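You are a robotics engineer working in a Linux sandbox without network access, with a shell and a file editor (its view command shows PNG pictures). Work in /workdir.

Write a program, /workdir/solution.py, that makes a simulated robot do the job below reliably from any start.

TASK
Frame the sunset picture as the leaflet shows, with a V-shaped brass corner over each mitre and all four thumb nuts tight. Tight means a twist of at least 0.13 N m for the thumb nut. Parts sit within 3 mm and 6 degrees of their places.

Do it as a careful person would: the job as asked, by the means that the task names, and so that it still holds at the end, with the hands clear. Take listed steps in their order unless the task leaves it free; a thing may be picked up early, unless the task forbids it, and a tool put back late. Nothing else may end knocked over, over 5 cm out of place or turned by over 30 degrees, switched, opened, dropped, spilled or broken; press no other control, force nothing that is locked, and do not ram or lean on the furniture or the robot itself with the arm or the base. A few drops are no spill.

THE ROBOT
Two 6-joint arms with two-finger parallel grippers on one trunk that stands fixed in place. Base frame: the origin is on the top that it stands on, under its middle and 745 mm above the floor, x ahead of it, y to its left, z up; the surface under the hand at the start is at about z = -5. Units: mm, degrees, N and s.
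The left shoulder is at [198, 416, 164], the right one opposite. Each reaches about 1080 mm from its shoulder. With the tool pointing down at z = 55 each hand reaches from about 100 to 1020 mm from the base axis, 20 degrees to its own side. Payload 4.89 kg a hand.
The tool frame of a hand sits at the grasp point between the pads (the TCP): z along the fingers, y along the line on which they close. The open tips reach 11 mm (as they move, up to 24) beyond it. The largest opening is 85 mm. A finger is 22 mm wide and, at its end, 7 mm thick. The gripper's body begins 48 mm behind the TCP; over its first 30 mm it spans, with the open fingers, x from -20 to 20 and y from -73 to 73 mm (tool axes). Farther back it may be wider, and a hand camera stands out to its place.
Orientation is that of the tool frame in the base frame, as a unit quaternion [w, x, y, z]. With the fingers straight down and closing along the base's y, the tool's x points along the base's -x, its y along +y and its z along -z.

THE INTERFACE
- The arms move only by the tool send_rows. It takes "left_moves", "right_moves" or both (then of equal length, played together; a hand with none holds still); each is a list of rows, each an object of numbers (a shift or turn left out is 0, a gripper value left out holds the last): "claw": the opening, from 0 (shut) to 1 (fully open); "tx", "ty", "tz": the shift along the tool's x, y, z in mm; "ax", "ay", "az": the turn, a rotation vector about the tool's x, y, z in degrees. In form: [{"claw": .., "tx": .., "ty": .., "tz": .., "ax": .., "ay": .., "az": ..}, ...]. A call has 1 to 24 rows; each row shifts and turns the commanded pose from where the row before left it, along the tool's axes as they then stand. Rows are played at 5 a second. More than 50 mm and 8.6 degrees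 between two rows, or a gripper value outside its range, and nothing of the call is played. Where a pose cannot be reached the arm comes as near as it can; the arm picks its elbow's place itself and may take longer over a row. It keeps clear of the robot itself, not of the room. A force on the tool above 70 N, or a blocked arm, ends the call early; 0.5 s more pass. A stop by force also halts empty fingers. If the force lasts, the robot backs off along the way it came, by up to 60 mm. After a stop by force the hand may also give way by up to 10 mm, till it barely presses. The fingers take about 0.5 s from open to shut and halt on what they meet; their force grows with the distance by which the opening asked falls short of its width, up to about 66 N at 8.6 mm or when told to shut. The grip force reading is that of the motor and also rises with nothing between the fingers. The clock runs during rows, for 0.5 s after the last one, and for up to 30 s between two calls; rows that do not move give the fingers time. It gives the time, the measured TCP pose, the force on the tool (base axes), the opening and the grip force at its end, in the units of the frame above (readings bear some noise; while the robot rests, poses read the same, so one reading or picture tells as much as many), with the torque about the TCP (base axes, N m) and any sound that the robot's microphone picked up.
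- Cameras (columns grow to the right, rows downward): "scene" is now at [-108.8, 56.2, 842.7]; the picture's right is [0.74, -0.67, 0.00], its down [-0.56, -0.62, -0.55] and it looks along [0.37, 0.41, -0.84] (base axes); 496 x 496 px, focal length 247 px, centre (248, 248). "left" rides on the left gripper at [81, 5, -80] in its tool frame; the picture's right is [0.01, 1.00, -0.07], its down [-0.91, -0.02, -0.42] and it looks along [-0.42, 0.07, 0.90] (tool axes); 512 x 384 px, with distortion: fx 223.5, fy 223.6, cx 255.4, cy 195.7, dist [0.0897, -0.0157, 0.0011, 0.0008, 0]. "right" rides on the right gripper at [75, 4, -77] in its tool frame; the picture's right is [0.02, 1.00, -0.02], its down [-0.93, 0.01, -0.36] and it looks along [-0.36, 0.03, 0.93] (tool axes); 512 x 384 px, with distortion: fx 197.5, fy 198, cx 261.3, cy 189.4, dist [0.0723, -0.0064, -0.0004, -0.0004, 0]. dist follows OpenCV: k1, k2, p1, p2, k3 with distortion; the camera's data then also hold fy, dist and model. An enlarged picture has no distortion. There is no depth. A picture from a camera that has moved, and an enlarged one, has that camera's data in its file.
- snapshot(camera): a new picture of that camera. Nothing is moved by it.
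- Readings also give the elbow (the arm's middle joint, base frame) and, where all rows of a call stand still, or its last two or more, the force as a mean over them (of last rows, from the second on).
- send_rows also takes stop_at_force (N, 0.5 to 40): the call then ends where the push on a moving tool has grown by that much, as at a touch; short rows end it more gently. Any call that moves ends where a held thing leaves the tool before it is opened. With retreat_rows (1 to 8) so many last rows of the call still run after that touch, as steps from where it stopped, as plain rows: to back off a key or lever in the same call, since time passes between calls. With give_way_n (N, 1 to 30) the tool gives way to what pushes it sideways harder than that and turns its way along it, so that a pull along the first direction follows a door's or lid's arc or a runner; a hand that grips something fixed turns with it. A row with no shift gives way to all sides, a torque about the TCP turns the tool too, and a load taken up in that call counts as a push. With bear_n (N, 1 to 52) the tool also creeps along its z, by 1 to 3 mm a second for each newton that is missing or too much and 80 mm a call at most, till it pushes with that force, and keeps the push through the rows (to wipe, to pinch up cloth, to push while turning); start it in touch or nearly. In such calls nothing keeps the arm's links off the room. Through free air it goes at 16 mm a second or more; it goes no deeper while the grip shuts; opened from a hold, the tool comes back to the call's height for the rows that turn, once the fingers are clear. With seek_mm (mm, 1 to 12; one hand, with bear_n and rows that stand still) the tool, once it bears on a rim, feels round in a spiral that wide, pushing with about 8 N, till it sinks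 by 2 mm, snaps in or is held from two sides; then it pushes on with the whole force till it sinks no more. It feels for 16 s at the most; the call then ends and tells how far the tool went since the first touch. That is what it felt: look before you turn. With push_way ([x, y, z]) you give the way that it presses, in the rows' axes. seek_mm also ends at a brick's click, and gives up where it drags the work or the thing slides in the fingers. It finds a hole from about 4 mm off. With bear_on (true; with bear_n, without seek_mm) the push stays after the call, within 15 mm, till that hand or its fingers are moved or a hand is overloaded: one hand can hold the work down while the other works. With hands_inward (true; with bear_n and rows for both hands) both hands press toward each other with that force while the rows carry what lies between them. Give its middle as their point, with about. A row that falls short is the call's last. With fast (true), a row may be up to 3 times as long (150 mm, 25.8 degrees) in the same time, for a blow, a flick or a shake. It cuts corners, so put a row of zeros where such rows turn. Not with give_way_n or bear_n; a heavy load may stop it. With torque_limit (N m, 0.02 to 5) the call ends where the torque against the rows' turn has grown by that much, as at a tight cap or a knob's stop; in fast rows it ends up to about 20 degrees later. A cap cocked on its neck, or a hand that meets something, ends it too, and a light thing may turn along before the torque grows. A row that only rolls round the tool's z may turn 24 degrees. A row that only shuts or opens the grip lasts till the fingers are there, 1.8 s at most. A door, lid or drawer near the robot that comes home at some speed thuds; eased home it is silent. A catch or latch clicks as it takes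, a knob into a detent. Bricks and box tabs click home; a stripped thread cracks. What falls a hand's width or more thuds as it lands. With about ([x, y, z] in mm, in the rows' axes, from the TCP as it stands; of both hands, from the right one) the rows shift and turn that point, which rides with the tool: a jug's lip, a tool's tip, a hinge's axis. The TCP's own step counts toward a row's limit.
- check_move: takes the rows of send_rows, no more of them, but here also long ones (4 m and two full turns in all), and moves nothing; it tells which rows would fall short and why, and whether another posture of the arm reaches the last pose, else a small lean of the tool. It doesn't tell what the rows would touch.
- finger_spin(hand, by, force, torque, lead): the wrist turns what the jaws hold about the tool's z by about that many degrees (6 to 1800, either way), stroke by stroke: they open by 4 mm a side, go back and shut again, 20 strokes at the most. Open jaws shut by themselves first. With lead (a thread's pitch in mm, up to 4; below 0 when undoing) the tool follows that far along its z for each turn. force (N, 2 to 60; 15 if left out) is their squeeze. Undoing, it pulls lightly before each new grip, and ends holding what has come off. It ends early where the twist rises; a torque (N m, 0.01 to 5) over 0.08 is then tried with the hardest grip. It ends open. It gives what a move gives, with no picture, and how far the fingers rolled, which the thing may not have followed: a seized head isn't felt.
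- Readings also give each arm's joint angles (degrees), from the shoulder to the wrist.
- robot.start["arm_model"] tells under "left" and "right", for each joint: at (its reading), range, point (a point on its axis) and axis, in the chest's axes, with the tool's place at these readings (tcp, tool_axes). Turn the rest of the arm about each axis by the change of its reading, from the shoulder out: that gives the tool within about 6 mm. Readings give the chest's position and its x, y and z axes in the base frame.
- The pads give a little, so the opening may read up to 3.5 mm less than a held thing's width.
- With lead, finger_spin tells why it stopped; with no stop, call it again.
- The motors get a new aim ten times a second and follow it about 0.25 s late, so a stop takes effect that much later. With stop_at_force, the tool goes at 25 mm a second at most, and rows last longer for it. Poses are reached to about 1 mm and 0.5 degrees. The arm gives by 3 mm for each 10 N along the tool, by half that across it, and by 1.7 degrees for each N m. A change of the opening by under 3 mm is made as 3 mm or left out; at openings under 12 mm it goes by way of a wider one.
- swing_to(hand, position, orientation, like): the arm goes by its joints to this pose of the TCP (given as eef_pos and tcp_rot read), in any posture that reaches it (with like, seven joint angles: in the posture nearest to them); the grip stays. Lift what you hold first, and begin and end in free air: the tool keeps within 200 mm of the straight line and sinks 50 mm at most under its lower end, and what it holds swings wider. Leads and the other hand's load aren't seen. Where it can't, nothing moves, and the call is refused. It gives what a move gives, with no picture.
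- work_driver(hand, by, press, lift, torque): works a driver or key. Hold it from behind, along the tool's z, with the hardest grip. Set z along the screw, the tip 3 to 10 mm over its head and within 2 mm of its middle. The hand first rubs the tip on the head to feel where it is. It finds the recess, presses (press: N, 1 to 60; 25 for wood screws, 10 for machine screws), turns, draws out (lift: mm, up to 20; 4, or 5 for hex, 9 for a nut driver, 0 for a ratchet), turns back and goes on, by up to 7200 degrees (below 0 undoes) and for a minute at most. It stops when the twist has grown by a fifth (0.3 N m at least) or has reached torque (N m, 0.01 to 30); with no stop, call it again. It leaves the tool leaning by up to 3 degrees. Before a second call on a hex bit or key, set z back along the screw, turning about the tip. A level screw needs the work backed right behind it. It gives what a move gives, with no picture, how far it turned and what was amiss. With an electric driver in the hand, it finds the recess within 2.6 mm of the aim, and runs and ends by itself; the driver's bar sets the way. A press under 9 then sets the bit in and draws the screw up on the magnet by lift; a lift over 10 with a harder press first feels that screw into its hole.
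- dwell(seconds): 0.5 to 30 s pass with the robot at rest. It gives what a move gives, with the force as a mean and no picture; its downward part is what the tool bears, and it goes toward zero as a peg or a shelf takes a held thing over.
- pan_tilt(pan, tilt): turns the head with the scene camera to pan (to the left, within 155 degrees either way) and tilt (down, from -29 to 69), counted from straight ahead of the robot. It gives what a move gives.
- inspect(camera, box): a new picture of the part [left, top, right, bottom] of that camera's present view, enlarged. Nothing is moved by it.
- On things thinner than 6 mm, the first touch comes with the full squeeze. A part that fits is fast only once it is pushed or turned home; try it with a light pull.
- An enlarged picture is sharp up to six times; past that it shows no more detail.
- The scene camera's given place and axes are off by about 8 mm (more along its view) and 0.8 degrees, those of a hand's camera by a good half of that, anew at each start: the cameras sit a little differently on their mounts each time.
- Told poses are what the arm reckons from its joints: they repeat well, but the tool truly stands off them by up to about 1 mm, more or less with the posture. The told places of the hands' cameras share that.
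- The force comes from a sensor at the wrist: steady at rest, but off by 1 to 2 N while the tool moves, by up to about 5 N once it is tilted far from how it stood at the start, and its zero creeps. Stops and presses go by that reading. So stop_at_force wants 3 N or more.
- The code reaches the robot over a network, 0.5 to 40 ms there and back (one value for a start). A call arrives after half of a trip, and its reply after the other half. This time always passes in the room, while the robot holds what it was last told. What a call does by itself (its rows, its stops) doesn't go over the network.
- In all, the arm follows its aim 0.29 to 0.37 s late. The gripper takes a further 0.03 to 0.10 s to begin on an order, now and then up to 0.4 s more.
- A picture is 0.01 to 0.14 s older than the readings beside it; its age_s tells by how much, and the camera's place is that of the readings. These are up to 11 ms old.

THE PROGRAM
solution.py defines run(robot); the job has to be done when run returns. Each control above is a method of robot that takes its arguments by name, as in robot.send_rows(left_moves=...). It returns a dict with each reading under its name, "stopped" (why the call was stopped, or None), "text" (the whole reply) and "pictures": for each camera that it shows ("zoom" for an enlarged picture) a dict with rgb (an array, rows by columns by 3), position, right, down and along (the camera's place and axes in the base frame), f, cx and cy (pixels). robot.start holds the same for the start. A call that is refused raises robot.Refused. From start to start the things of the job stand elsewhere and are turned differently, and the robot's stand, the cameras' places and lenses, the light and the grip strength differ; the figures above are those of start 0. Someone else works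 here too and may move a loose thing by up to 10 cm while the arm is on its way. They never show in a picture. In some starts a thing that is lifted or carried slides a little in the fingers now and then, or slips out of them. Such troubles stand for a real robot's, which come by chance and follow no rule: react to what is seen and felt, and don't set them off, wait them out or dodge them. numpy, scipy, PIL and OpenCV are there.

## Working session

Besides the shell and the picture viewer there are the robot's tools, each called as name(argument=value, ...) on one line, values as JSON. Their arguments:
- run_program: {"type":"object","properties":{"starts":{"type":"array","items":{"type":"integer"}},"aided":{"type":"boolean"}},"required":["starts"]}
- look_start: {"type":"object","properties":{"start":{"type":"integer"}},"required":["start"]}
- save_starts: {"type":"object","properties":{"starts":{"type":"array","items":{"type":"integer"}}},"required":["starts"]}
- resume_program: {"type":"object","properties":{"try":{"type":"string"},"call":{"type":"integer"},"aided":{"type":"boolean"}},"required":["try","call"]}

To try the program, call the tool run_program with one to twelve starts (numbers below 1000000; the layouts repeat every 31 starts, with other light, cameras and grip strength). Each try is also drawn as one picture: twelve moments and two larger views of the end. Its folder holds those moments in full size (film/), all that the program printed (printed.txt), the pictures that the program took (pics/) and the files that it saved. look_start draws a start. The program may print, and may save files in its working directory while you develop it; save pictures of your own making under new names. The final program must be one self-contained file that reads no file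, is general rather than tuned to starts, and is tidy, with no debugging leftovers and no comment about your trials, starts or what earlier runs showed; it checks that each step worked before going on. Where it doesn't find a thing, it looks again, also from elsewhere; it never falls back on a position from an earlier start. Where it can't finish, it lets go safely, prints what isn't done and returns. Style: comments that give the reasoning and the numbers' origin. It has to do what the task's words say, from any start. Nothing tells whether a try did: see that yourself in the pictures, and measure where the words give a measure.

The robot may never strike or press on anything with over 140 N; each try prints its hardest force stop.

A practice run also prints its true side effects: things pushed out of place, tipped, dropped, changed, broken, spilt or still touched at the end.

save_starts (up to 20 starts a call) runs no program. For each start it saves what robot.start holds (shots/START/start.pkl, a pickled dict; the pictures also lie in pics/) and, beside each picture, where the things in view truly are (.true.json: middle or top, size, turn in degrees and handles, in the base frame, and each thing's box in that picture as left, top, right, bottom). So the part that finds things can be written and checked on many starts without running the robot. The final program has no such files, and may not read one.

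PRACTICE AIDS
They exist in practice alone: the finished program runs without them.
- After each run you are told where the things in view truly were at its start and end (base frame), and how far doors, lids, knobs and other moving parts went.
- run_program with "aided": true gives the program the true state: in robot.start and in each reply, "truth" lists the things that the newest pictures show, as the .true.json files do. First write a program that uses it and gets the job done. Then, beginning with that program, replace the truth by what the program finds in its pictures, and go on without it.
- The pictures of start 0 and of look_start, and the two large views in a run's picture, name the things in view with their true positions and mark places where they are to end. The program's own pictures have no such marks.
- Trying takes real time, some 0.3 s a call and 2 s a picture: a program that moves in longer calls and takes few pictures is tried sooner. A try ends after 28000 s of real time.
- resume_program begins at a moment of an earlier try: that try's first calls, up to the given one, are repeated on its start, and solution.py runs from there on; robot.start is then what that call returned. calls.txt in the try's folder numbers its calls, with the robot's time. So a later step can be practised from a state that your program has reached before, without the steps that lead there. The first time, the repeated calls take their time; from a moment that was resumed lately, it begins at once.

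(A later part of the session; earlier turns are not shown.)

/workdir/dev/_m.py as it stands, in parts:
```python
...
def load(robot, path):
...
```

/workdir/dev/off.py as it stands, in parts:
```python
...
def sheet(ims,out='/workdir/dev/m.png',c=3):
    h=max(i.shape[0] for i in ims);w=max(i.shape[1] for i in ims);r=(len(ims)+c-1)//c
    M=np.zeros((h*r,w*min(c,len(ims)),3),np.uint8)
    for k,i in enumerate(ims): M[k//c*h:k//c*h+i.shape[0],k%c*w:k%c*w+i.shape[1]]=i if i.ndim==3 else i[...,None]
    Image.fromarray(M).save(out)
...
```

run_program(starts=[62,63,64,65,66,67,68,69,70,71,72,73], aided=true)

```text
start 62: the program ran to its end; ended at 80 s after 58 calls; force stops 0; side effects: none; picture: runs/026_start62/film.png
truly, at the start (base frame, mm): frame back panel middle [211.0, 660.0, 21.0], turned 88.0 degrees; sunset picture middle [259.0, 1066.0, 80.0], turned -178.0 degrees; black spacer middle [193.0, 929.0, 4.0], turned -80.0 degrees; cream window mount middle [367.0, 912.0, 9.0], turned -83.0 degrees; clear pane middle [257.0, 1113.0, 80.0], turned -178.0 degrees; long frame rail middle [309.0, 315.0, 7.0], turned -177.0 degrees; short frame rail middle [282.0, 366.0, 7.0], turned 6.0 degrees; long frame rail middle [316.0, 440.0, 7.0], turned 14.0 degrees; short frame rail middle [269.0, 488.0, 7.0], turned -174.0 degrees; brass corner middle [245.0, 212.0, 10.0], turned -75.0 degrees; brass corner middle [318.0, 231.0, 10.0], turned -74.0 degrees; brass corner middle [393.0, 258.0, 10.0], turned 91.0 degrees; brass corner middle [471.0, 276.0, 10.0], turned 104.0 degrees; thumb nut middle [436.0, 702.0, 2.0], turned 47.0 degrees; thumb nut middle [356.0, 710.0, 2.0], turned -148.0 degrees; thumb nut middle [340.0, 595.0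, 2.0], turned -86.0 degrees
truly, at the end (base frame, mm): frame back panel middle [211.0, 660.0, 21.0], turned 88.0 degrees; sunset picture middle [259.0, 1066.0, 80.0], turned -178.0 degrees; black spacer middle [193.0, 929.0, 4.0], turned -80.0 degrees; cream window mount middle [367.0, 912.0, 9.0], turned -83.0 degrees; clear pane middle [257.0, 1113.0, 80.0], turned -178.0 degrees; long frame rail middle [309.0, 315.0, 7.0], turned -177.0 degrees; short frame rail middle [282.0, 366.0, 7.0], turned 6.0 degrees; long frame rail middle [316.0, 440.0, 7.0], turned 14.0 degrees; short frame rail middle [269.0, 488.0, 7.0], turned -174.0 degrees; brass corner middle [245.0, 212.0, 10.0], turned -75.0 degrees; brass corner middle [318.0, 231.0, 10.0], turned -74.0 degrees; brass corner middle [393.0, 258.0, 10.0], turned 91.0 degrees; brass corner middle [471.0, 276.0, 10.0], turned 104.0 degrees; thumb nut middle [356.0, 710.0, 2.0], turned -148.0 degrees; thumb nut middle [340.0, 595.0, 2.0], turned -86.0 degrees; thumb nut middle [377.0, 777.0, 2.0], turned -45.0 degrees
truly, parts that move: light switch rocker turns from -7 (shut) to 7 (open) degrees: 7 at the start, 7 to 7 on the way, 7 at the end; door lever turns from 0 (shut) to 40 (open) degrees: -0 at the start, -0 to -0 on the way, -0 at the end
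[0] leaflet 0.18 [484.8  587.28  -5.     2.     0.  ]
[2] left [-147.48  -23.85   96.13   72.29   90.    -23.97]
[2] right [-145.68  -23.83   96.13   72.29   90.    -23.94]
[6] -380 True [244.4  241.5  329.   -87.9   10.07]
[9] -140 True [237.7  481.4  326.9  -87.88  10.07]
[12] 100 True [228.2  721.3  326.2  -87.89  10.15]
[15] 340 True [220.3  961.5  326.5  -87.88  10.07]
[18] 560 True [ 215.8  1065.6   350.8   -87.88    8.19]
[18] ['corner', 'corner', 'corner', 'corner', 'long rail', 'long rail', 'mount', 'nut', 'nut', 'nut', 'nut', 'pane', 'picture', 'short rail', 'short rail', 'spacer']
[21] True
[24] True
[27] True
[30] 0 True
[33] 1 True
[36] 2 True
[39] 3 True
[42] 4 True
[45] 5 True
[48] 6 True
[51] 7 True
[54] 8 True
[58] [np.float64(9.160448719716804)] 9.18

start 63: the program ran to its end; ended at 91 s after 62 calls; force stops 0; side effects: none; picture: runs/026_start63/film.png
truly, at the start (base frame, mm): frame back panel middle [220.0, 27.0, 18.0], turned -7.0 degrees; black spacer middle [255.0, 288.0, 3.0], turned -83.0 degrees; cream window mount middle [444.0, 295.0, 7.0], turned -96.0 degrees; long frame rail middle [299.0, -293.0, 5.0], turned 3.0 degrees; short frame rail middle [366.0, -231.0, 5.0], turned 1.0 degrees; long frame rail middle [324.0, -187.0, 5.0], turned 5.0 degrees; short frame rail middle [378.0, -116.0, 5.0], turned 21.0 degrees; brass corner middle [361.0, -385.0, 9.0], turned 108.0 degrees; brass corner middle [434.0, -363.0, 9.0], turned 89.0 degrees; thumb nut middle [478.0, 47.0, 1.0], turned -77.0 degrees; thumb nut middle [388.0, 8.0, 1.0], turned 107.0 degrees; thumb nut middle [392.0, 95.0, 1.0], turned 150.0 degrees; thumb nut middle [472.0, 153.0, 1.0], turned 52.0 degrees; framing leaflet middle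 [634.0, 4.0, 122.0], turned -85.0 degrees; folded orange t-shirt middle [381.0, -633.0, 24.0]; folded orange t-shirt middle [389.0, -628.0, 5.0]
truly, at the end (base frame, mm): frame back panel middle [220.0, 27.0, 18.0], turned -7.0 degrees; sunset picture middle [284.0, 461.0, 72.0], turned -175.0 degrees; black spacer middle [255.0, 288.0, 3.0], turned -83.0 degrees; cream window mount middle [444.0, 295.0, 7.0], turned -96.0 degrees; clear pane middle [279.0, 503.0, 72.0], turned -175.0 degrees; long frame rail middle [299.0, -293.0, 5.0], turned 3.0 degrees; short frame rail middle [366.0, -231.0, 5.0], turned 1.0 degrees; long frame rail middle [324.0, -187.0, 5.0], turned 5.0 degrees; short frame rail middle [378.0, -116.0, 5.0], turned 21.0 degrees; brass corner middle [212.0, -410.0, 9.0], turned 116.0 degrees; brass corner middle [287.0, -401.0, 9.0], turned -66.0 degrees; brass corner middle [361.0, -385.0, 9.0], turned 108.0 degrees; brass corner middle [434.0, -363.0, 9.0], turned 89.0 degrees; thumb nut middle [388.0, 8.0, 1.0], turned 107.0 degrees; thumb nut middle [392.0, 95.0, 1.0], turned 150.0 degrees; thumb nut middle [472.0, 153.0, 1.0], turned 52.0 degrees
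truly, parts that move: door lever turns from 0 (shut) to 40 (open) degrees: -0 at the start, -0 to -0 on the way, -0 at the end
[0] leaflet 0.06 [268.13 892.92  -5.     6.     0.  ]
[2] left [  1.69 -23.84  96.1   72.26  90.   -23.96]
[2] right [-145.    -23.84   96.12   72.28   90.01  -23.96]
[5] -380 False [230.1  594.6  382.9   -2.98   5.11]
[12] -140 True [ 71.9  240.2  399.   -88.83  35.05]
[15] 100 False [261.7  732.9  348.2  -84.73   1.22]
[19] 340 False [263.5  732.9  347.8  -85.79   1.22]
[21] 560 False [260.5  736.1  348.5  -86.52   1.51]
[21] ['corner', 'corner', 'long rail', 'long rail', 'mount', 'nut', 'nut', 'nut', 'nut', 'pane', 'picture', 'short rail', 'short rail', 'spacer']
[24] True
[27] True
[30] True
[33] 0 True
[36] 1 True
[39] 2 True
[42] 3 True
[45] 4 True
[48] 5 True
[51] 6 True
[54] 7 True
[58] 8 True
[62] [np.float64(7.560448719716806)] 7.32

start 64: the program ran to its end; ended at 83 s after 59 calls; force stops 0; side effects: none; picture: runs/026_start64/film.png
truly, at the start (base frame, mm): frame back panel middle [375.0, 185.0, 24.0], turned -91.0 degrees; sunset picture middle [371.0, 630.0, 83.0], turned -4.0 degrees; black spacer middle [484.0, 449.0, 13.0], turned 89.0 degrees; cream window mount middle [327.0, 433.0, 12.0], turned 90.0 degrees; clear pane middle [367.0, 583.0, 83.0], turned -4.0 degrees; long frame rail middle [146.0, -146.0, 10.0], turned 164.0 degrees; short frame rail middle [211.0, -76.0, 10.0], turned 157.0 degrees; long frame rail middle [419.0, -176.0, 10.0], turned -10.0 degrees; short frame rail middle [330.0, 25.0, 10.0], turned -180.0 degrees; brass corner middle [150.0, -219.0, 12.0], turned -104.0 degrees; brass corner middle [219.0, -239.0, 12.0], turned 88.0 degrees; brass corner middle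 [289.0, -268.0, 12.0], turned -112.0 degrees; brass corner middle [370.0, -297.0, 12.0], turned 92.0 degrees; thumb nut middle [387.0, -68.0, 6.0], turned 70.0 degrees; thumb nut middle [400.0, -110.0, 6.0], turned -124.0 degrees; thumb nut middle [504.0, -73.0, 6.0], turned 77.0 degrees
truly, at the end (base frame, mm): frame back panel middle [375.0, 185.0, 24.0], turned -91.0 degrees; black spacer middle [484.0, 449.0, 13.0], turned 89.0 degrees; cream window mount middle [327.0, 433.0, 12.0], turned 90.0 degrees; clear pane middle [367.0, 583.0, 83.0], turned -4.0 degrees; long frame rail middle [146.0, -146.0, 10.0], turned 164.0 degrees; short frame rail middle [211.0, -76.0, 10.0], turned 157.0 degrees; long frame rail middle [419.0, -176.0, 10.0], turned -10.0 degrees; short frame rail middle [330.0, 25.0, 10.0], turned -180.0 degrees; brass corner middle [150.0, -219.0, 12.0], turned -104.0 degrees; brass corner middle [219.0, -239.0, 12.0], turned 88.0 degrees; brass corner middle [289.0, -268.0, 12.0], turned -112.0 degrees; brass corner middle [370.0, -297.0, 12.0], turned 92.0 degrees; thumb nut middle [210.0, 118.0, 6.0], turned 13.0 degrees; mount rest middle [432.0, 446.0, 5.0], turned -96.0 degrees; framing leaflet middle [636.0, 85.0, 128.0], turned -94.0 degrees
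[0] leaflet 0.21 [543.46 102.34  -5.    -4.     0.  ]
[2] left [-145.24  -23.84   96.11   72.27   90.    -23.95]
[2] right [-147.3   -23.84   96.1    72.26   90.    -23.94]
[6] -380 True [ 288.2  -207.7   327.1   -94.08   10.14]
[9] -140 True [304.9   31.4  326.2  -94.06   9.91]
[12] 100 True [321.6  270.9  327.3  -94.06   9.83]
[15] 340 True [338.7  511.2  327.1  -94.06   9.83]
[18] 560 True [354.3  730.6  327.6  -94.06   9.83]
[18] ['corner', 'corner', 'corner', 'corner', 'long rail', 'long rail', 'mount', 'nut', 'nut', 'nut', 'nut', 'pane', 'picture', 'short rail', 'short rail', 'spacer']
[21] True
[24] True
[27] True
[30] 0 True
[33] 1 True
[36] 2 True
[39] 3 True
[42] 4 True
[45] 5 True
[48] 6 True
[51] 7 True
[55] 8 True
[59] [np.float64(12.760448719716809)] 12.28

start 65: the program ran to its end; ended at 91 s after 59 calls; force stops 0; side effects: none; picture: runs/026_start65/film.png
truly, at the start (base frame, mm): frame back panel middle [268.0, 107.0, 18.0], turned -90.0 degrees; sunset picture middle [293.0, 548.0, 73.0], turned 2.0 degrees; black spacer middle [307.0, 415.0, 6.0], turned -79.0 degrees; cream window mount middle [497.0, 419.0, 7.0], turned -95.0 degrees; long frame rail middle [350.0, -46.0, 5.0], turned 3.0 degrees; short frame rail middle [334.0, -182.0, 5.0], turned -6.0 degrees; long frame rail middle [360.0, -96.0, 5.0], turned 1.0 degrees; short frame rail middle [113.0, -76.0, 5.0], turned -85.0 degrees; brass corner middle [190.0, -298.0, 9.0], turned -82.0 degrees; brass corner middle [269.0, -297.0, 9.0], turned -74.0 degrees; brass corner middle [352.0, -296.0, 9.0], turned -77.0 degrees; brass corner middle [445.0, -297.0, 9.0], turned -90.0 degrees; thumb nut middle [471.0, 67.0, 1.0], turned 93.0 degrees; thumb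 nut middle [392.0, 195.0, 1.0], turned -40.0 degrees; thumb nut middle [397.0, 57.0, 1.0], turned -128.0 degrees; framing leaflet middle [619.0, 74.0, 121.0], turned -88.0 degrees
truly, at the end (base frame, mm): frame back panel middle [268.0, 107.0, 18.0], turned -90.0 degrees; sunset picture middle [293.0, 548.0, 73.0], turned 2.0 degrees; black spacer middle [307.0, 415.0, 6.0], turned -79.0 degrees; cream window mount middle [497.0, 419.0, 7.0], turned -95.0 degrees; clear pane middle [291.0, 591.0, 73.0], turned 2.0 degrees; long frame rail middle [350.0, -46.0, 5.0], turned 3.0 degrees; short frame rail middle [334.0, -182.0, 5.0], turned -6.0 degrees; long frame rail middle [360.0, -96.0, 5.0], turned 1.0 degrees; short frame rail middle [113.0, -76.0, 5.0], turned -85.0 degrees; brass corner middle [190.0, -298.0, 9.0], turned -82.0 degrees; brass corner middle [269.0, -297.0, 9.0], turned -74.0 degrees; brass corner middle [352.0, -296.0, 9.0], turned -77.0 degrees; brass corner middle [445.0, -297.0, 9.0], turned -90.0 degrees; thumb nut middle [171.0, 344.0, 1.0], turned 72.0 degrees; thumb nut middle [471.0, 67.0, 1.0], turned 93.0 degrees; thumb nut middle [392.0, 195.0, 1.0], turned -40.0 degrees
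truly, parts that move: light switch rocker turns from -7 (shut) to 7 (open) degrees: 7 at the start, 7 to 7 on the way, 7 at the end
[0] leaflet 0.19 [516.89  98.1   -5.     2.     0.  ]
[2] left [-144.18  -23.85   96.15   72.3    90.    -23.96]
[2] right [-146.52  -23.85   96.14   72.3    90.    -23.97]
[6] -380 True [ 305.6  -155.6   348.6    92.2     7.78]
[9] -140 True [283.   -59.7  326.6  -87.95  10.22]
[12] 100 True [274.3  179.8  326.5  -87.98   9.9 ]
[15] 340 True [285.1  439.8  326.9   92.01   9.98]
[18] 560 True [258.5  640.   327.3  -88.29  10.06]
[18] ['corner', 'corner', 'corner', 'corner', 'long rail', 'long rail', 'mount', 'nut', 'nut', 'nut', 'nut', 'pane', 'picture', 'short rail', 'short rail', 'spacer']
[21] True
[24] True
[27] True
[30] 0 True
[33] 1 True
[36] 2 True
[39] 3 True
[42] 4 True
[45] 5 True
[48] 6 True
[51] 7 True
[55] 8 True
[59] [np.float64(6.760448719716804)] 7.13

start 66: the program ran to its end; ended at 86 s after 59 calls; force stops 0; side effects: none; picture: runs/026_start66/film.png
truly, at the start (base frame, mm): frame back panel middle [298.0, 21.0, 23.0], turned 68.0 degrees; sunset picture middle [345.0, 534.0, 77.0], turned -6.0 degrees; black spacer middle [226.0, 363.0, 12.0], turned -112.0 degrees; cream window mount middle [421.0, 318.0, 14.0], turned -107.0 degrees; clear pane middle [340.0, 491.0, 77.0], turned -6.0 degrees; long frame rail middle [288.0, -209.0, 10.0], turned 174.0 degrees; short frame rail middle [119.0, -90.0, 10.0], turned -107.0 degrees; long frame rail middle [322.0, -168.0, 10.0], turned -6.0 degrees; short frame rail middle [353.0, -288.0, 10.0], turned -16.0 degrees; brass corner middle [245.0, -351.0, 13.0], turned 88.0 degrees; brass corner middle [325.0, -369.0, 13.0], turned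 -93.0 degrees; brass corner middle [404.0, -386.0, 13.0], turned -78.0 degrees; thumb nut middle [436.0, 47.0, 6.0], turned -61.0 degrees; thumb nut middle [435.0, 157.0, 6.0], turned -5.0 degrees; thumb nut middle [437.0, -227.0, 6.0], turned 125.0 degrees; framing leaflet middle [592.0, -26.0, 136.0], turned -96.0 degrees
truly, at the end (base frame, mm): frame back panel middle [298.0, 21.0, 23.0], turned 68.0 degrees; sunset picture middle [345.0, 534.0, 77.0], turned -6.0 degrees; black spacer middle [226.0, 363.0, 12.0], turned -112.0 degrees; cream window mount middle [421.0, 318.0, 14.0], turned -107.0 degrees; clear pane middle [340.0, 491.0, 77.0], turned -6.0 degrees; long frame rail middle [288.0, -209.0, 10.0], turned 174.0 degrees; short frame rail middle [119.0, -90.0, 10.0], turned -107.0 degrees; long frame rail middle [322.0, -168.0, 10.0], turned -6.0 degrees; short frame rail middle [353.0, -288.0, 10.0], turned -16.0 degrees; brass corner middle [163.0, -333.0, 13.0], turned -83.0 degrees; brass corner middle [245.0, -351.0, 13.0], turned 88.0 degrees; brass corner middle [325.0, -369.0, 13.0], turned -93.0 degrees; brass corner middle [404.0, -386.0, 13.0], turned -78.0 degrees; thumb nut middle [155.0, 153.0, 6.0], turned -36.0 degrees; thumb nut middle [436.0, 47.0, 6.0], turned -61.0 degrees; thumb nut middle [435.0, 157.0, 6.0], turned -5.0 degrees
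[0] leaflet 0.18 [493.58  -8.78  -5.    -8.     0.  ]
[2] left [-147.71  -23.85   96.13   72.27   90.    -23.96]
[2] right [-145.69  -23.85   96.13   72.29   90.    -23.95]
[6] -380 True [ 236.9  -218.4   351.1    81.87    7.96]
[9] -140 True [ 240.2  -125.2   326.7   -97.9     9.92]
[12] 100 True [273.3  112.7  327.2  -97.98   9.92]
[15] 340 True [307.8  349.9  327.   -97.98   9.92]
[18] 560 True [338.   567.7  326.4  -97.98   9.92]
[18] ['corner', 'corner', 'corner', 'corner', 'long rail', 'long rail', 'mount', 'nut', 'nut', 'nut', 'nut', 'pane', 'picture', 'short rail', 'short rail', 'spacer']
[21] True
[24] True
[27] True
[30] 0 True
[33] 1 True
[36] 2 True
[39] 3 True
[42] 4 True
[45] 5 True
[48] 6 True
[51] 7 True
[55] 8 True
[59] [np.float64(11.960448719716805)] 12.27

start 67: the program ran to its end; ended at 81 s after 59 calls; force stops 0; side effects: none; picture: runs/026_start67/film.png
truly, at the start (base frame, mm): frame back panel middle [295.0, 126.0, 21.0], turned -89.0 degrees; sunset picture middle [294.0, 527.0, 80.0], turned 180.0 degrees; black spacer middle [243.0, 396.0, 11.0], turned -91.0 degrees; cream window mount middle [434.0, 384.0, 10.0], turned -88.0 degrees; clear pane middle [294.0, 574.0, 80.0], turned 180.0 degrees; long frame rail middle [181.0, -263.0, 7.0], turned 178.0 degrees; short frame rail middle [341.0, -32.0, 7.0], turned -2.0 degrees; long frame rail middle [296.0, -100.0, 7.0], turned -7.0 degrees; short frame rail middle [228.0, -162.0, 7.0], turned -178.0 degrees; brass corner middle [199.0, -371.0, 10.0], turned -82.0 degrees; brass corner middle [275.0, -356.0, 10.0], turned 116.0 degrees; brass corner middle [362.0, -352.0, 10.0], turned -83.0 degrees; brass corner middle [437.0, -345.0, 10.0], turned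 94.0 degrees; thumb nut middle [439.0, 29.0, 3.0], turned -57.0 degrees; thumb nut middle [468.0, 231.0, 3.0], turned 35.0 degrees; thumb nut middle [433.0, 103.0, 3.0], turned 117.0 degrees
truly, at the end (base frame, mm): frame back panel middle [295.0, 126.0, 21.0], turned -89.0 degrees; sunset picture middle [294.0, 527.0, 80.0], turned 180.0 degrees; black spacer middle [243.0, 396.0, 11.0], turned -91.0 degrees; cream window mount middle [434.0, 384.0, 10.0], turned -88.0 degrees; clear pane middle [294.0, 574.0, 80.0], turned 180.0 degrees; long frame rail middle [181.0, -263.0, 7.0], turned 178.0 degrees; short frame rail middle [341.0, -32.0, 7.0], turned -2.0 degrees; long frame rail middle [296.0, -100.0, 7.0], turned -7.0 degrees; short frame rail middle [228.0, -162.0, 7.0], turned -178.0 degrees; brass corner middle [199.0, -371.0, 10.0], turned -82.0 degrees; brass corner middle [275.0, -356.0, 10.0], turned 116.0 degrees; brass corner middle [362.0, -352.0, 10.0], turned -83.0 degrees; brass corner middle [437.0, -345.0, 10.0], turned 94.0 degrees; thumb nut middle [468.0, 231.0, 3.0], turned 35.0 degrees; thumb nut middle [433.0, 103.0, 3.0], turned 117.0 degrees; thumb nut middle [134.0, -44.0, 3.0], turned 5.0 degrees
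[0] leaflet 0.13 [531.42  31.47  -5.    -2.     0.  ]
[2] left [-146.07  -23.85   96.13   72.29   90.    -23.95]
[2] right [-147.27  -23.85   96.14   72.28   90.    -23.97]
[6] -380 True [ 302.5  -247.5   346.7    88.15    7.95]
[9] -140 True [286.9  -76.2  323.3  -92.11  10.15]
[12] 100 True [295.1  162.8  323.1  -92.12  10.07]
[15] 340 True [303.9  403.1  323.8  -92.12  10.07]
[18] 560 True [311.5  623.   324.2  -92.03   9.82]
[18] ['corner', 'corner', 'corner', 'corner', 'long rail', 'long rail', 'mount', 'nut', 'nut', 'nut', 'nut', 'pane', 'picture', 'short rail', 'short rail', 'spacer']
[21] True
[24] True
[27] True
[30] 0 True
[33] 1 True
[36] 2 True
[39] 3 True
[42] 4 True
[45] 5 True
[48] 6 True
[51] 7 True
[55] 8 True
[59] [np.float64(9.560448719716806)] 9.28

start 68: the program ran to its end; ended at 81 s after 58 calls; force stops 0; side effects: none; picture: runs/026_start68/film.png
truly, at the start (base frame, mm): frame back panel middle [264.0, 324.0, 20.0], turned -82.0 degrees; sunset picture middle [283.0, 695.0, 73.0], turned 3.0 degrees; black spacer middle [227.0, 564.0, 11.0], turned -88.0 degrees; cream window mount middle [399.0, 559.0, 10.0], turned -76.0 degrees; long frame rail middle [258.0, 133.0, 7.0], turned -2.0 degrees; short frame rail middle [320.0, -72.0, 7.0], turned -172.0 degrees; long frame rail middle [288.0, 25.0, 7.0], turned 11.0 degrees; short frame rail middle [119.0, -31.0, 7.0], turned 117.0 degrees; brass corner middle [231.0, -138.0, 11.0], turned -89.0 degrees; brass corner middle [318.0, -137.0, 11.0], turned -83.0 degrees; brass corner middle [401.0, -134.0, 11.0], turned -84.0 degrees; brass corner middle [484.0, -135.0, 11.0], turned 80.0 degrees; thumb nut middle [453.0, 389.0, 4.0], turned -114.0 degrees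; thumb nut middle [455.0, 201.0, 4.0], turned -111.0 degrees; thumb nut middle [483.0, 35.0, 4.0], turned -179.0 degrees; thumb nut middle [595.0, -86.0, 4.0], turned -91.0 degrees
truly, at the end (base frame, mm): frame back panel middle [264.0, 324.0, 20.0], turned -82.0 degrees; sunset picture middle [283.0, 695.0, 73.0], turned 3.0 degrees; black spacer middle [227.0, 564.0, 11.0], turned -88.0 degrees; cream window mount middle [399.0, 559.0, 10.0], turned -76.0 degrees; clear pane middle [281.0, 737.0, 73.0], turned 3.0 degrees; long frame rail middle [258.0, 133.0, 7.0], turned -2.0 degrees; short frame rail middle [320.0, -72.0, 7.0], turned -172.0 degrees; long frame rail middle [288.0, 25.0, 7.0], turned 11.0 degrees; short frame rail middle [119.0, -31.0, 7.0], turned 117.0 degrees; brass corner middle [231.0, -138.0, 11.0], turned -89.0 degrees; brass corner middle [318.0, -137.0, 11.0], turned -83.0 degrees; brass corner middle [401.0, -134.0, 11.0], turned -84.0 degrees; brass corner middle [484.0, -135.0, 11.0], turned 80.0 degrees; thumb nut middle [453.0, 389.0, 4.0], turned -114.0 degrees; thumb nut middle [455.0, 201.0, 4.0], turned -111.0 degrees; mount rest middle [265.0, 576.0, 3.0], turned -95.0 degrees
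[0] leaflet 0.16 [529.62 167.35  -5.     4.     0.  ]
[2] left [-148.49  -23.85   96.14   72.29   90.    -23.96]
[2] right [-144.    -23.85   96.16   72.31   90.    -23.95]
[6] -380 True [ 291.8 -182.9  323.9  -85.9    9.9]
[9] -140 True [275.5  56.9 324.8 -85.9   9.9]
[12] 100 True [258.6  297.3  325.1  -85.92   9.98]
[15] 340 True [242.5  535.9  324.5  -85.94   9.83]
[18] 560 True [226.2  755.6  324.4  -85.94  10.07]
[18] ['corner', 'corner', 'corner', 'corner', 'long rail', 'long rail', 'mount', 'nut', 'nut', 'nut', 'nut', 'pane', 'picture', 'short rail', 'short rail', 'spacer']
[21] True
[24] True
[27] True
[30] 0 True
[33] 1 True
[36] 2 True
[39] 3 True
[42] 4 True
[45] 5 True
[48] 6 True
[51] 7 True
[54] 8 True
[58] [np.float64(9.760448719716804)] 9.55

start 69: the program ran to its end; ended at 82 s after 59 calls; force stops 0; side effects: none; picture: runs/026_start69/film.png
truly, at the start (base frame, mm): frame back panel middle [358.0, 67.0, 22.0], turned -98.0 degrees; sunset picture middle [400.0, 505.0, 80.0], turned -7.0 degrees; black spacer middle [295.0, 348.0, 13.0], turned -107.0 degrees; cream window mount middle [462.0, 319.0, 12.0], turned -101.0 degrees; clear pane middle [394.0, 460.0, 80.0], turned -7.0 degrees; long frame rail middle [330.0, -213.0, 9.0], turned -14.0 degrees; short frame rail middle [304.0, -94.0, 9.0], turned 6.0 degrees; long frame rail middle [353.0, -170.0, 9.0], turned -13.0 degrees; short frame rail middle [309.0, -284.0, 9.0], turned 0.0 degrees; brass corner middle [254.0, -354.0, 13.0], turned -100.0 degrees; brass corner middle [324.0, -370.0, 13.0], turned -105.0 degrees; brass corner middle [402.0, -378.0, 13.0], turned 61.0 degrees; brass corner middle [478.0, -399.0, 13.0], turned 66.0 degrees; thumb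 nut middle [501.0, 107.0, 5.0], turned -167.0 degrees; thumb nut middle [452.0, -149.0, 5.0], turned -101.0 degrees; framing leaflet middle [643.0, -58.0, 136.0], turned -97.0 degrees
truly, at the end (base frame, mm): frame back panel middle [358.0, 67.0, 22.0], turned -98.0 degrees; sunset picture middle [400.0, 505.0, 80.0], turned -7.0 degrees; black spacer middle [295.0, 348.0, 13.0], turned -107.0 degrees; cream window mount middle [462.0, 319.0, 12.0], turned -101.0 degrees; clear pane middle [394.0, 460.0, 80.0], turned -7.0 degrees; long frame rail middle [330.0, -213.0, 9.0], turned -14.0 degrees; short frame rail middle [304.0, -94.0, 9.0], turned 6.0 degrees; long frame rail middle [353.0, -170.0, 9.0], turned -13.0 degrees; short frame rail middle [309.0, -284.0, 9.0], turned 0.0 degrees; brass corner middle [254.0, -354.0, 13.0], turned -100.0 degrees; brass corner middle [324.0, -370.0, 13.0], turned -105.0 degrees; brass corner middle [402.0, -378.0, 13.0], turned 61.0 degrees; brass corner middle [478.0, -399.0, 13.0], turned 66.0 degrees; thumb nut middle [204.0, 57.0, 5.0], turned -1.0 degrees; thumb nut middle [501.0, 107.0, 5.0], turned -167.0 degrees; thumb nut middle [134.0, 18.0, 5.0], turned 58.0 degrees
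[0] leaflet 0.13 [528.14 -45.45  -5.    -6.     0.  ]
[2] left [-146.66  -23.85   96.12   72.28   90.    -23.96]
[2] right [-147.86  -23.85   96.12   72.27   90.    -23.95]
[6] -380 True [ 180.3  -194.    381.    103.96   24.89]
[9] -140 True [ 311.8  -115.4   325.8   -96.27    9.91]
[12] 100 True [336.2  122.9  325.5  -96.27   9.91]
[15] 340 True [361.2  362.2  326.2  -96.26   9.83]
[18] 560 True [384.2  581.   325.5  -96.26   9.83]
[18] ['corner', 'corner', 'corner', 'corner', 'long rail', 'long rail', 'mount', 'nut', 'nut', 'nut', 'nut', 'pane', 'picture', 'short rail', 'short rail', 'spacer']
[21] True
[24] True
[27] True
[30] 0 True
[33] 1 True
[36] 2 True
[39] 3 True
[42] 4 True
[45] 5 True
[48] 6 True
[51] 7 True
[55] 8 True
[59] [np.float64(11.360448719716807)] 10.61

start 70: the program ran to its end; ended at 92 s after 59 calls; force stops 0; side effects: none; picture: runs/026_start70/film.png
truly, at the start (base frame, mm): frame back panel middle [255.0, 203.0, 20.0], turned -6.0 degrees; sunset picture middle [294.0, 630.0, 77.0], turned -177.0 degrees; black spacer middle [248.0, 508.0, 9.0], turned -86.0 degrees; cream window mount middle [448.0, 502.0, 8.0], turned -82.0 degrees; clear pane middle [292.0, 675.0, 77.0], turned -177.0 degrees; long frame rail middle [336.0, -142.0, 6.0], turned 13.0 degrees; short frame rail middle [365.0, -4.0, 6.0], turned -176.0 degrees; long frame rail middle [377.0, -52.0, 6.0], turned 4.0 degrees; short frame rail middle [331.0, 58.0, 6.0], turned 16.0 degrees; brass corner middle [129.0, -244.0, 9.0], turned 118.0 degrees; brass corner middle [211.0, -236.0, 9.0], turned -80.0 degrees; brass corner middle [286.0, -226.0, 9.0], turned -82.0 degrees; brass corner middle [370.0, -213.0, 9.0], turned 122.0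 degrees; thumb nut middle [465.0, 164.0, 2.0], turned -69.0 degrees; thumb nut middle [426.0, 276.0, 2.0], turned 138.0 degrees; thumb nut middle [500.0, 48.0, 2.0], turned 161.0 degrees
truly, at the end (base frame, mm): frame back panel middle [255.0, 203.0, 20.0], turned -6.0 degrees; sunset picture middle [294.0, 630.0, 77.0], turned -177.0 degrees; black spacer middle [248.0, 508.0, 9.0], turned -86.0 degrees; cream window mount middle [448.0, 502.0, 8.0], turned -82.0 degrees; clear pane middle [292.0, 675.0, 77.0], turned -177.0 degrees; long frame rail middle [336.0, -142.0, 6.0], turned 13.0 degrees; short frame rail middle [365.0, -4.0, 6.0], turned -176.0 degrees; long frame rail middle [377.0, -52.0, 6.0], turned 4.0 degrees; short frame rail middle [331.0, 58.0, 6.0], turned 16.0 degrees; brass corner middle [129.0, -244.0, 9.0], turned 118.0 degrees; brass corner middle [211.0, -236.0, 9.0], turned -80.0 degrees; brass corner middle [286.0, -226.0, 9.0], turned -82.0 degrees; brass corner middle [370.0, -213.0, 9.0], turned 122.0 degrees; thumb nut middle [426.0, 276.0, 2.0], turned 138.0 degrees; mount rest middle [344.0, 478.0, 1.0], turned -94.0 degrees; framing leaflet middle [641.0, 108.0, 128.0], turned -86.0 degrees
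[0] leaflet 0.16 [531.53 108.62  -5.     2.     0.  ]
[2] left [-145.43  -23.84   96.11   72.27   90.    -23.96]
[2] right [-147.72  -23.85   96.11   72.28   90.    -23.95]
[6] -380 True [ 309.9  -281.1   326.    -88.05   10.15]
[9] -140 True [302.7  -41.8  326.5  -88.05  10.15]
[12] 100 True [293.8  197.7  325.6  -88.13  10.06]
[15] 340 True [285.6  437.5  326.7  -87.7    9.82]
[18] 560 True [277.7  657.8  325.7  -87.7    9.82]
[18] ['corner', 'corner', 'corner', 'corner', 'long rail', 'long rail', 'mount', 'nut', 'nut', 'nut', 'nut', 'pane', 'picture', 'short rail', 'short rail', 'spacer']
[21] True
[24] True
[27] True
[30] 0 True
[33] 1 True
[36] 2 True
[39] 3 True
[42] 4 True
[45] 5 True
[48] 6 True
[51] 7 True
[55] 8 True
[59] [np.float64(8.360448719716805)] 8.7

start 71: the program ran to its end; ended at 86 s after 59 calls; force stops 0; side effects: none; picture: runs/026_start71/film.png
truly, at the start (base frame, mm): frame back panel middle [257.0, 62.0, 20.0], turned -177.0 degrees; sunset picture middle [298.0, 529.0, 74.0], turned -180.0 degrees; black spacer middle [446.0, 399.0, 10.0], turned 70.0 degrees; cream window mount middle [269.0, 394.0, 9.0], turned 91.0 degrees; long frame rail middle [279.0, -177.0, 7.0], turned 179.0 degrees; short frame rail middle [317.0, -223.0, 7.0], turned -2.0 degrees; long frame rail middle [386.0, -84.0, 7.0], turned 20.0 degrees; short frame rail middle [33.0, -190.0, 7.0], turned -121.0 degrees; brass corner middle [257.0, -281.0, 10.0], turned -105.0 degrees; brass corner middle [337.0, -294.0, 10.0], turned -86.0 degrees; brass corner middle [417.0, -298.0, 10.0], turned 91.0 degrees; brass corner middle [494.0, -302.0, 10.0], turned 109.0 degrees; thumb nut middle [404.0, 216.0, 3.0], turned 35.0 degrees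; thumb nut middle [352.0, 185.0, 3.0], turned -173.0 degrees; thumb nut middle [486.0, 36.0, 3.0], turned -165.0 degrees; framing leaflet middle [614.0, 27.0, 132.0], turned -89.0 degrees
truly, at the end (base frame, mm): frame back panel middle [257.0, 62.0, 20.0], turned -177.0 degrees; sunset picture middle [298.0, 529.0, 74.0], turned -180.0 degrees; black spacer middle [446.0, 399.0, 10.0], turned 70.0 degrees; cream window mount middle [269.0, 394.0, 9.0], turned 91.0 degrees; clear pane middle [297.0, 572.0, 74.0], turned -180.0 degrees; long frame rail middle [279.0, -177.0, 7.0], turned 179.0 degrees; short frame rail middle [317.0, -223.0, 7.0], turned -2.0 degrees; long frame rail middle [386.0, -84.0, 7.0], turned 20.0 degrees; short frame rail middle [33.0, -190.0, 7.0], turned -121.0 degrees; brass corner middle [257.0, -281.0, 10.0], turned -105.0 degrees; brass corner middle [337.0, -294.0, 10.0], turned -86.0 degrees; brass corner middle [417.0, -298.0, 10.0], turned 91.0 degrees; brass corner middle [494.0, -302.0, 10.0], turned 109.0 degrees; thumb nut middle [404.0, 216.0, 3.0], turned 35.0 degrees; thumb nut middle [352.0, 185.0, 3.0], turned -173.0 degrees; thumb nut middle [176.0, 231.0, 3.0], turned -132.0 degrees
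[0] leaflet 0.14 [510.  40.  -5.   0.   0.]
[2] left [-145.69  -23.86   96.16   72.3    90.    -23.95]
[2] right [-147.71  -23.86   96.16   72.31   90.    -23.95]
[6] -380 True [ 228.5  -221.7   355.5   105.95   11.87]
[9] -140 True [295.5  -78.5  323.1  -90.07  10.06]
[12] 100 True [295.4  161.6  322.7  -90.07   9.98]
[15] 340 True [294.3  401.9  323.1  -90.06   9.98]
[18] 560 True [294.8  622.4  323.   -90.06   9.98]
[18] ['corner', 'corner', 'corner', 'corner', 'long rail', 'long rail', 'mount', 'nut', 'nut', 'nut', 'nut', 'pane', 'picture', 'short rail', 'short rail', 'spacer']
[21] True
[24] True
[27] True
[30] 0 True
[33] 1 True
[36] 2 True
[39] 3 True
[42] 4 True
[45] 5 True
[48] 6 True
[51] 7 True
[55] 8 True
[59] [np.float64(9.360448719716809)] 9.22

start 72: the program ran to its end; ended at 82 s after 56 calls; force stops 0; side effects: none; picture: runs/026_start72/film.png
truly, at the start (base frame, mm): frame back panel middle [284.0, 9.0, 23.0], turned -90.0 degrees; sunset picture middle [264.0, 431.0, 76.0], turned 2.0 degrees; black spacer middle [291.0, 292.0, 14.0], turned -93.0 degrees; cream window mount middle [466.0, 284.0, 13.0], turned -93.0 degrees; clear pane middle [263.0, 473.0, 76.0], turned 2.0 degrees; long frame rail middle [305.0, -145.0, 10.0], turned 10.0 degrees; short frame rail middle [39.0, -266.0, 10.0], turned -170.0 degrees; long frame rail middle [275.0, -314.0, 10.0], turned 7.0 degrees; short frame rail middle [291.0, -227.0, 10.0], turned 4.0 degrees; brass corner middle [307.0, -408.0, 13.0], turned 92.0 degrees; brass corner middle [378.0, -438.0, 13.0], turned 92.0 degrees; brass corner middle [450.0, -475.0, 13.0], turned -109.0 degrees; thumb nut middle [433.0, 95.0, 6.0], turned 12.0 degrees; thumb nut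 middle [436.0, -43.0, 6.0], turned -72.0 degrees; framing leaflet middle [591.0, -41.0, 129.0], turned -87.0 degrees; corner rest middle [343.0, -431.0, 5.0], turned -112.0 degrees
truly, at the end (base frame, mm): frame back panel middle [284.0, 9.0, 23.0], turned -90.0 degrees; sunset picture middle [264.0, 432.0, 76.0], turned 2.0 degrees; black spacer middle [291.0, 292.0, 14.0], turned -93.0 degrees; cream window mount middle [466.0, 284.0, 13.0], turned -93.0 degrees; clear pane middle [263.0, 473.0, 76.0], turned 2.0 degrees; long frame rail middle [305.0, -145.0, 10.0], turned 10.0 degrees; short frame rail middle [39.0, -266.0, 10.0], turned -170.0 degrees; long frame rail middle [275.0, -314.0, 10.0], turned 7.0 degrees; short frame rail middle [291.0, -227.0, 10.0], turned 4.0 degrees; brass corner middle [233.0, -386.0, 13.0], turned 62.0 degrees; brass corner middle [307.0, -408.0, 13.0], turned 92.0 degrees; brass corner middle [378.0, -438.0, 13.0], turned 92.0 degrees; brass corner middle [450.0, -475.0, 13.0], turned -109.0 degrees; thumb nut middle [433.0, 95.0, 6.0], turned 12.0 degrees; thumb nut middle [436.0, -43.0, 6.0], turned -72.0 degrees; thumb nut middle [141.0, -8.0, 6.0], turned -18.0 degrees
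truly, parts that move: light switch rocker turns from -7 (shut) to 7 (open) degrees: 7 at the start, 7 to 7 on the way, 7 at the end
[0] leaflet 0.15 [497.14 -52.68  -5.     2.     0.  ]
[2] left [-145.44  -23.84   96.14   72.29   89.99  -23.95]
[2] right [-148.4   -23.85   96.13   72.27   90.    -23.96]
[6] -380 True [ 179.3  -146.    374.9   104.3    25.11]
[9] -140 True [ 289.9  -206.3   319.3   -87.89    9.82]
[12] 100 True [281.5   32.9  318.8  -87.89   9.82]
[15] 340 True [272.5  272.6  318.6  -87.97   9.82]
[18] 560 True [265.8  492.1  319.6  -87.87  10.06]
[18] ['corner', 'corner', 'corner', 'corner', 'long rail', 'long rail', 'mount', 'nut', 'nut', 'nut', 'nut', 'pane', 'picture', 'short rail', 'short rail', 'spacer']
[18] False
[21] True
[24] True
[27] 0 True
[30] 1 True
[33] 2 True
[36] 3 True
[39] 4 True
[42] 5 True
[45] 6 True
[48] 7 True
[52] 8 True
[56] [np.float64(11.960448719716812)] 12.36

start 73: the program ran to its end; ended at 83 s after 59 calls; force stops 0; side effects: none; picture: runs/026_start73/film.png
truly, at the start (base frame, mm): frame back panel middle [319.0, 588.0, 17.0], turned -14.0 degrees; sunset picture middle [410.0, 991.0, 73.0], turned -6.0 degrees; black spacer middle [389.0, 831.0, 1.0], turned -99.0 degrees; cream window mount middle [551.0, 841.0, 5.0], turned -96.0 degrees; clear pane middle [415.0, 1035.0, 73.0], turned -6.0 degrees; long frame rail middle [293.0, 426.0, 4.0], turned 8.0 degrees; short frame rail middle [309.0, 300.0, 4.0], turned -23.0 degrees; long frame rail middle [369.0, 347.0, 4.0], turned -16.0 degrees; short frame rail middle [69.0, 215.0, 4.0], turned 100.0 degrees; brass corner middle [285.0, 204.0, 7.0], turned 80.0 degrees; brass corner middle [365.0, 178.0, 7.0], turned -122.0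 degrees; brass corner middle [449.0, 158.0, 7.0], turned -82.0 degrees; brass corner middle [535.0, 135.0, 7.0], turned -113.0 degrees; thumb nut middle [474.0, 511.0, -1.0], turned -100.0 degrees; thumb nut middle [508.0, 598.0, -1.0], turned 131.0 degrees; thumb nut middle [435.0, 235.0, -1.0], turned -160.0 degrees
truly, at the end (base frame, mm): frame back panel middle [319.0, 588.0, 17.0], turned -14.0 degrees; black spacer middle [389.0, 831.0, 1.0], turned -99.0 degrees; cream window mount middle [551.0, 841.0, 5.0], turned -96.0 degrees; long frame rail middle [293.0, 426.0, 4.0], turned 8.0 degrees; short frame rail middle [309.0, 300.0, 4.0], turned -23.0 degrees; long frame rail middle [369.0, 347.0, 4.0], turned -16.0 degrees; short frame rail middle [69.0, 215.0, 4.0], turned 100.0 degrees; brass corner middle [285.0, 204.0, 7.0], turned 80.0 degrees; brass corner middle [365.0, 178.0, 7.0], turned -122.0 degrees; brass corner middle [449.0, 158.0, 7.0], turned -82.0 degrees; brass corner middle [535.0, 135.0, 7.0], turned -113.0 degrees; mount rest middle [517.0, 816.0, -2.0], turned -103.0 degrees; framing leaflet middle [663.0, 474.0, 128.0], turned -96.0 degrees; corner rest middle [407.0, 168.0, -1.0], turned -106.0 degrees
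[0] leaflet 0.08 [595.57 442.62  -5.     4.     0.  ]
[2] left [-146.23  -23.85   96.14   72.29   90.    -23.95]
[2] right [-147.28  -23.84   96.15   72.3    90.    -23.95]
[6] -380 True [395.5  100.8  325.   -85.93  10.23]
[9] -140 True [379.4  340.6  323.6  -85.93  10.23]
[12] 100 True [362.3  579.7  323.7  -85.93  10.06]
[15] 340 True [346.2  818.8  323.2  -85.93  10.06]
[18] 560 True [ 330.5  1038.6   323.5   -85.93   10.06]
[18] ['corner', 'corner', 'corner', 'corner', 'long rail', 'long rail', 'mount', 'nut', 'nut', 'nut', 'nut', 'pane', 'picture', 'short rail', 'short rail', 'spacer']
[21] True
[24] True
[27] True
[30] 0 True
[33] 1 True
[36] 2 True
[39] 3 True
[42] 4 True
[45] 5 True
[48] 6 True
[51] 7 True
[55] 8 True
[59] [np.float64(5.660448719716804)] 5.75
```

```bash
cd /workdir
cat > dev/t2.py <<'E'
exec(open('/workdir/dev/off.py').read())
ims=[]
for n in (63,73):
    D=pickle.load(open(f'/workdir/runs/026_start{n}/data.pkl','rb'))
    for k in ('scene','left','right'): ims.append(np.asarray(D['start']['pictures'][k]['rgb'],np.uint8))
sheet(ims,c=3)
E
python3 dev/t2.py; cat runs/026_start63/calls.txt | cut -c1-160 | sed -n 1,22p
```

```text
1 3.2 s send_rows
2 5.0 s send_rows
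3 8.9 s send_rows
4 14.4 s send_rows
5 16.2 s send_rows
6 17.1 s send_rows
7 17.9 s send_rows
8 18.7 s send_rows
9 19.6 s send_rows
10 22.8 s send_rows
11 23.6 s send_rows
12 23.7 s snapshot
13 28.9 s send_rows
14 29.8 s send_rows
15 30.6 s send_rows
16 31.5 s send_rows
17 32.3 s send_rows
18 33.1 s send_rows
19 34.9 s send_rows
20 35.8 s send_rows
21 36.7 s send_rows
22 38.7 s send_rows
```

View /workdir/dev/m.png

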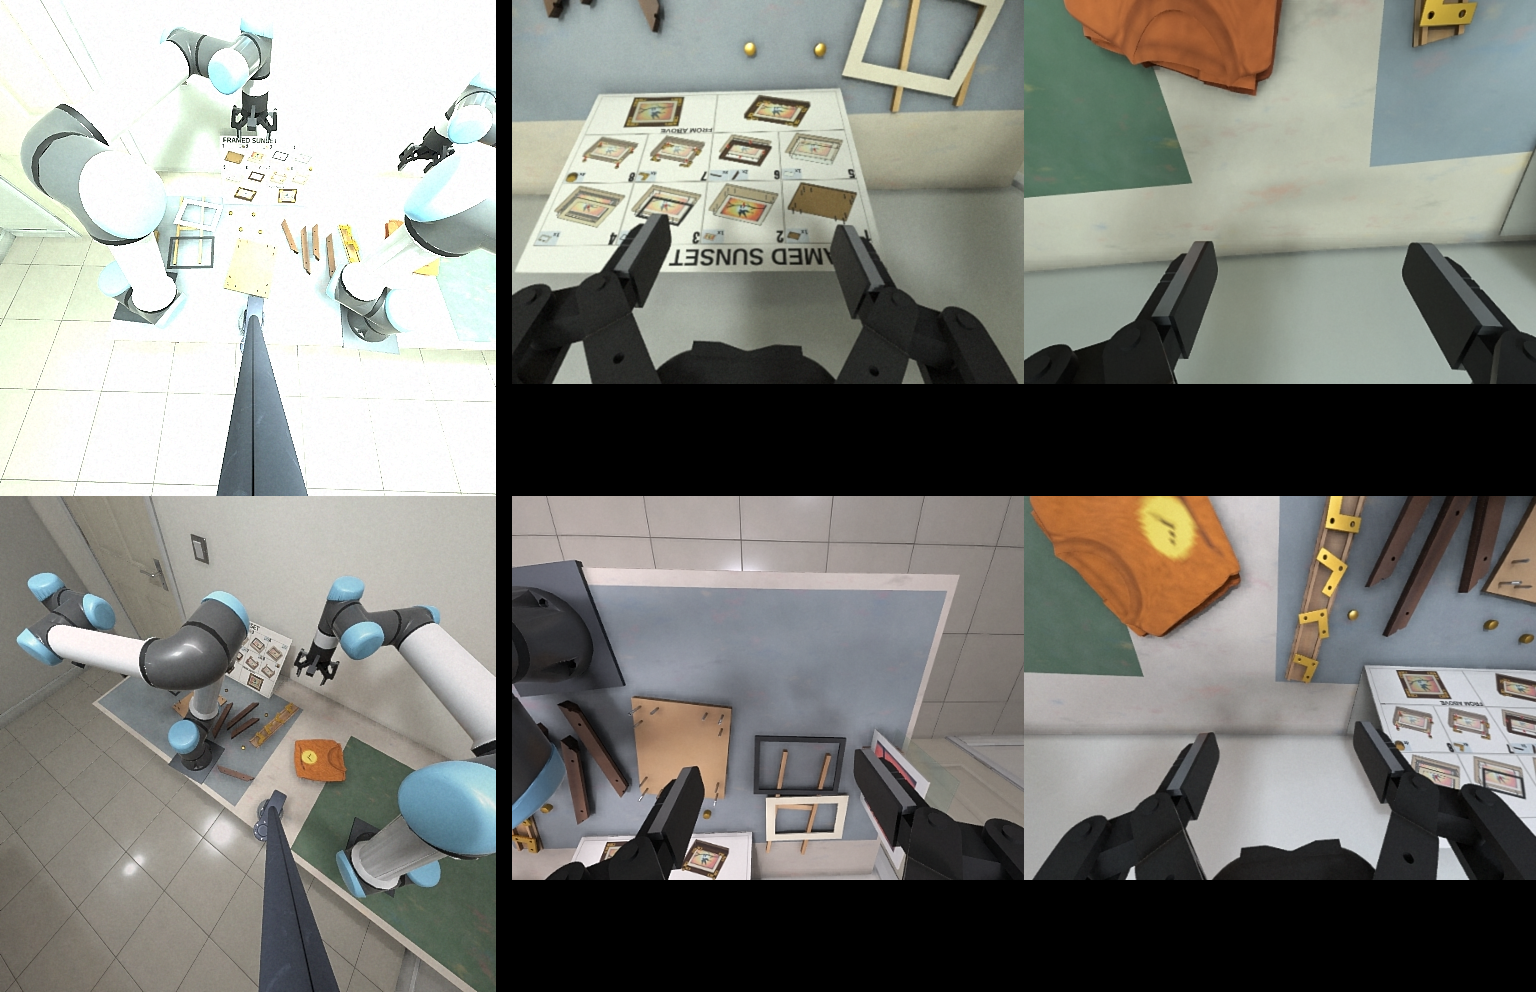

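```bash
cd /workdir && cat > dev/t2.py <<'E'
exec(open('/workdir/dev/off.py').read())
S=[(n,pickle.load(open(f'/workdir/shots/{n}/start.pkl','rb'))) for n in range(34)]+[(n,pickle.load(open(f'/workdir/runs/026_start{n}/data.pkl','rb'))['start']) for n in range(62,74)]
for k in ('scene','left','right'):
    print(k,' '.join('%d:%d/%.2f'%(n,np.median(s['pictures'][k]['rgb']),(np.asarray(s['pictures'][k]['rgb']).max(2)>=250).mean()) for n,s in S))
for n in range(62,74):
    D=pickle.load(open(f'/workdir/runs/026_start{n}/data.pkl','rb'))
    print(n,' '.join('%d'%np.mean(d['data']['rgb']) for d in D['data']), 'sat %.2f'%max((d['data']['rgb'].max(2)>=250).mean() for d in D['data']))
E
python3 dev/t2.py
```

```text
scene 0:141/0.02 1:141/0.02 2:140/0.03 3:142/0.00 4:159/0.03 5:143/0.00 6:152/0.02 7:142/0.00 8:145/0.03 9:134/0.00 10:147/0.00 11:123/0.00 12:138/0.01 13:145/0.03 14:134/0.00 15:128/0.00 16:139/0.05 17:142/0.01 18:129/0.00 19:156/0.02 20:137/0.00 21:150/0.02 22:134/0.01 23:154/0.05 24:158/0.03 25:151/0.00 26:158/0.03 27:137/0.02 28:148/0.03 29:135/0.00 30:147/0.00 31:149/0.01 32:133/0.01 33:133/0.01 62:150/0.01 63:254/0.79 64:126/0.00 65:140/0.00 66:132/0.00 67:113/0.00 68:145/0.03 69:150/0.02 70:127/0.00 71:145/0.03 72:154/0.04 73:132/0.01
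left 0:98/0.00 1:134/0.00 2:102/0.00 3:112/0.00 4:141/0.02 5:107/0.00 6:93/0.00 7:130/0.00 8:113/0.00 9:99/0.00 10:144/0.00 11:114/0.00 12:130/0.00 13:108/0.00 14:116/0.00 15:114/0.00 16:106/0.00 17:116/0.00 18:112/0.00 19:114/0.00 20:126/0.00 21:112/0.00 22:111/0.00 23:128/0.02 24:137/0.00 25:119/0.00 26:111/0.00 27:118/0.00 28:123/0.00 29:112/0.00 30:136/0.02 31:122/0.00 32:106/0.00 33:111/0.00 62:118/0.00 63:146/0.00 64:124/0.00 65:104/0.00 66:103/0.00 67:127/0.01 68:117/0.00 69:102/0.00 70:112/0.00 71:124/0.00 72:146/0.00 73:133/0.00
right 0:112/0.01 1:145/0.00 2:125/0.00 3:140/0.00 4:128/0.00 5:134/0.00 6:135/0.00 7:160/0.00 8:181/0.15 9:131/0.00 10:138/0.00 11:140/0.01 12:156/0.01 13:128/0.01 14:117/0.00 15:154/0.00 16:132/0.00 17:143/0.00 18:121/0.00 19:149/0.00 20:125/0.00 21:130/0.00 22:135/0.01 23:148/0.07 24:159/0.01 25:115/0.00 26:126/0.00 27:145/0.00 28:125/0.00 29:132/0.00 30:128/0.00 31:133/0.00 32:114/0.00 33:138/0.01 62:155/0.00 63:151/0.00 64:128/0.00 65:157/0.00 66:136/0.00 67:145/0.00 68:138/0.00 69:128/0.01 70:150/0.00 71:141/0.00 72:132/0.00 73:135/0.00
62 126 126 113 117 111 108 104 92 110 92 96 96 88 90 90 98 94 sat 0.01
63 103 107 115 102 121 122 120 117 137 130 120 122 128 sat 0.00
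64 117 133 123 115 108 107 108 110 134 115 130 118 123 133 126 114 115 sat 0.04
65 111 117 109 95 85 81 89 83 104 103 108 99 95 93 102 79 95 sat 0.00
66 103 103 106 87 89 83 95 84 102 84 102 91 101 98 100 86 92 sat 0.00
67 126 129 115 106 105 99 108 93 119 113 117 105 127 114 111 94 124 sat 0.01
68 120 126 116 97 107 101 106 92 100 100 94 110 88 100 100 80 105 sat 0.00
69 110 102 100 96 87 97 100 102 99 92 97 88 98 108 103 87 96 sat 0.00
70 100 104 105 87 99 93 95 89 99 92 91 84 90 95 90 85 95 sat 0.00
71 125 127 121 116 97 100 108 102 121 108 113 108 118 107 120 98 110 sat 0.01
72 131 119 127 115 106 109 82 116 117 114 116 98 112 113 108 114 sat 0.00
73 142 148 130 128 137 113 113 116 123 112 129 124 113 113 111 120 117 sat 0.04
```

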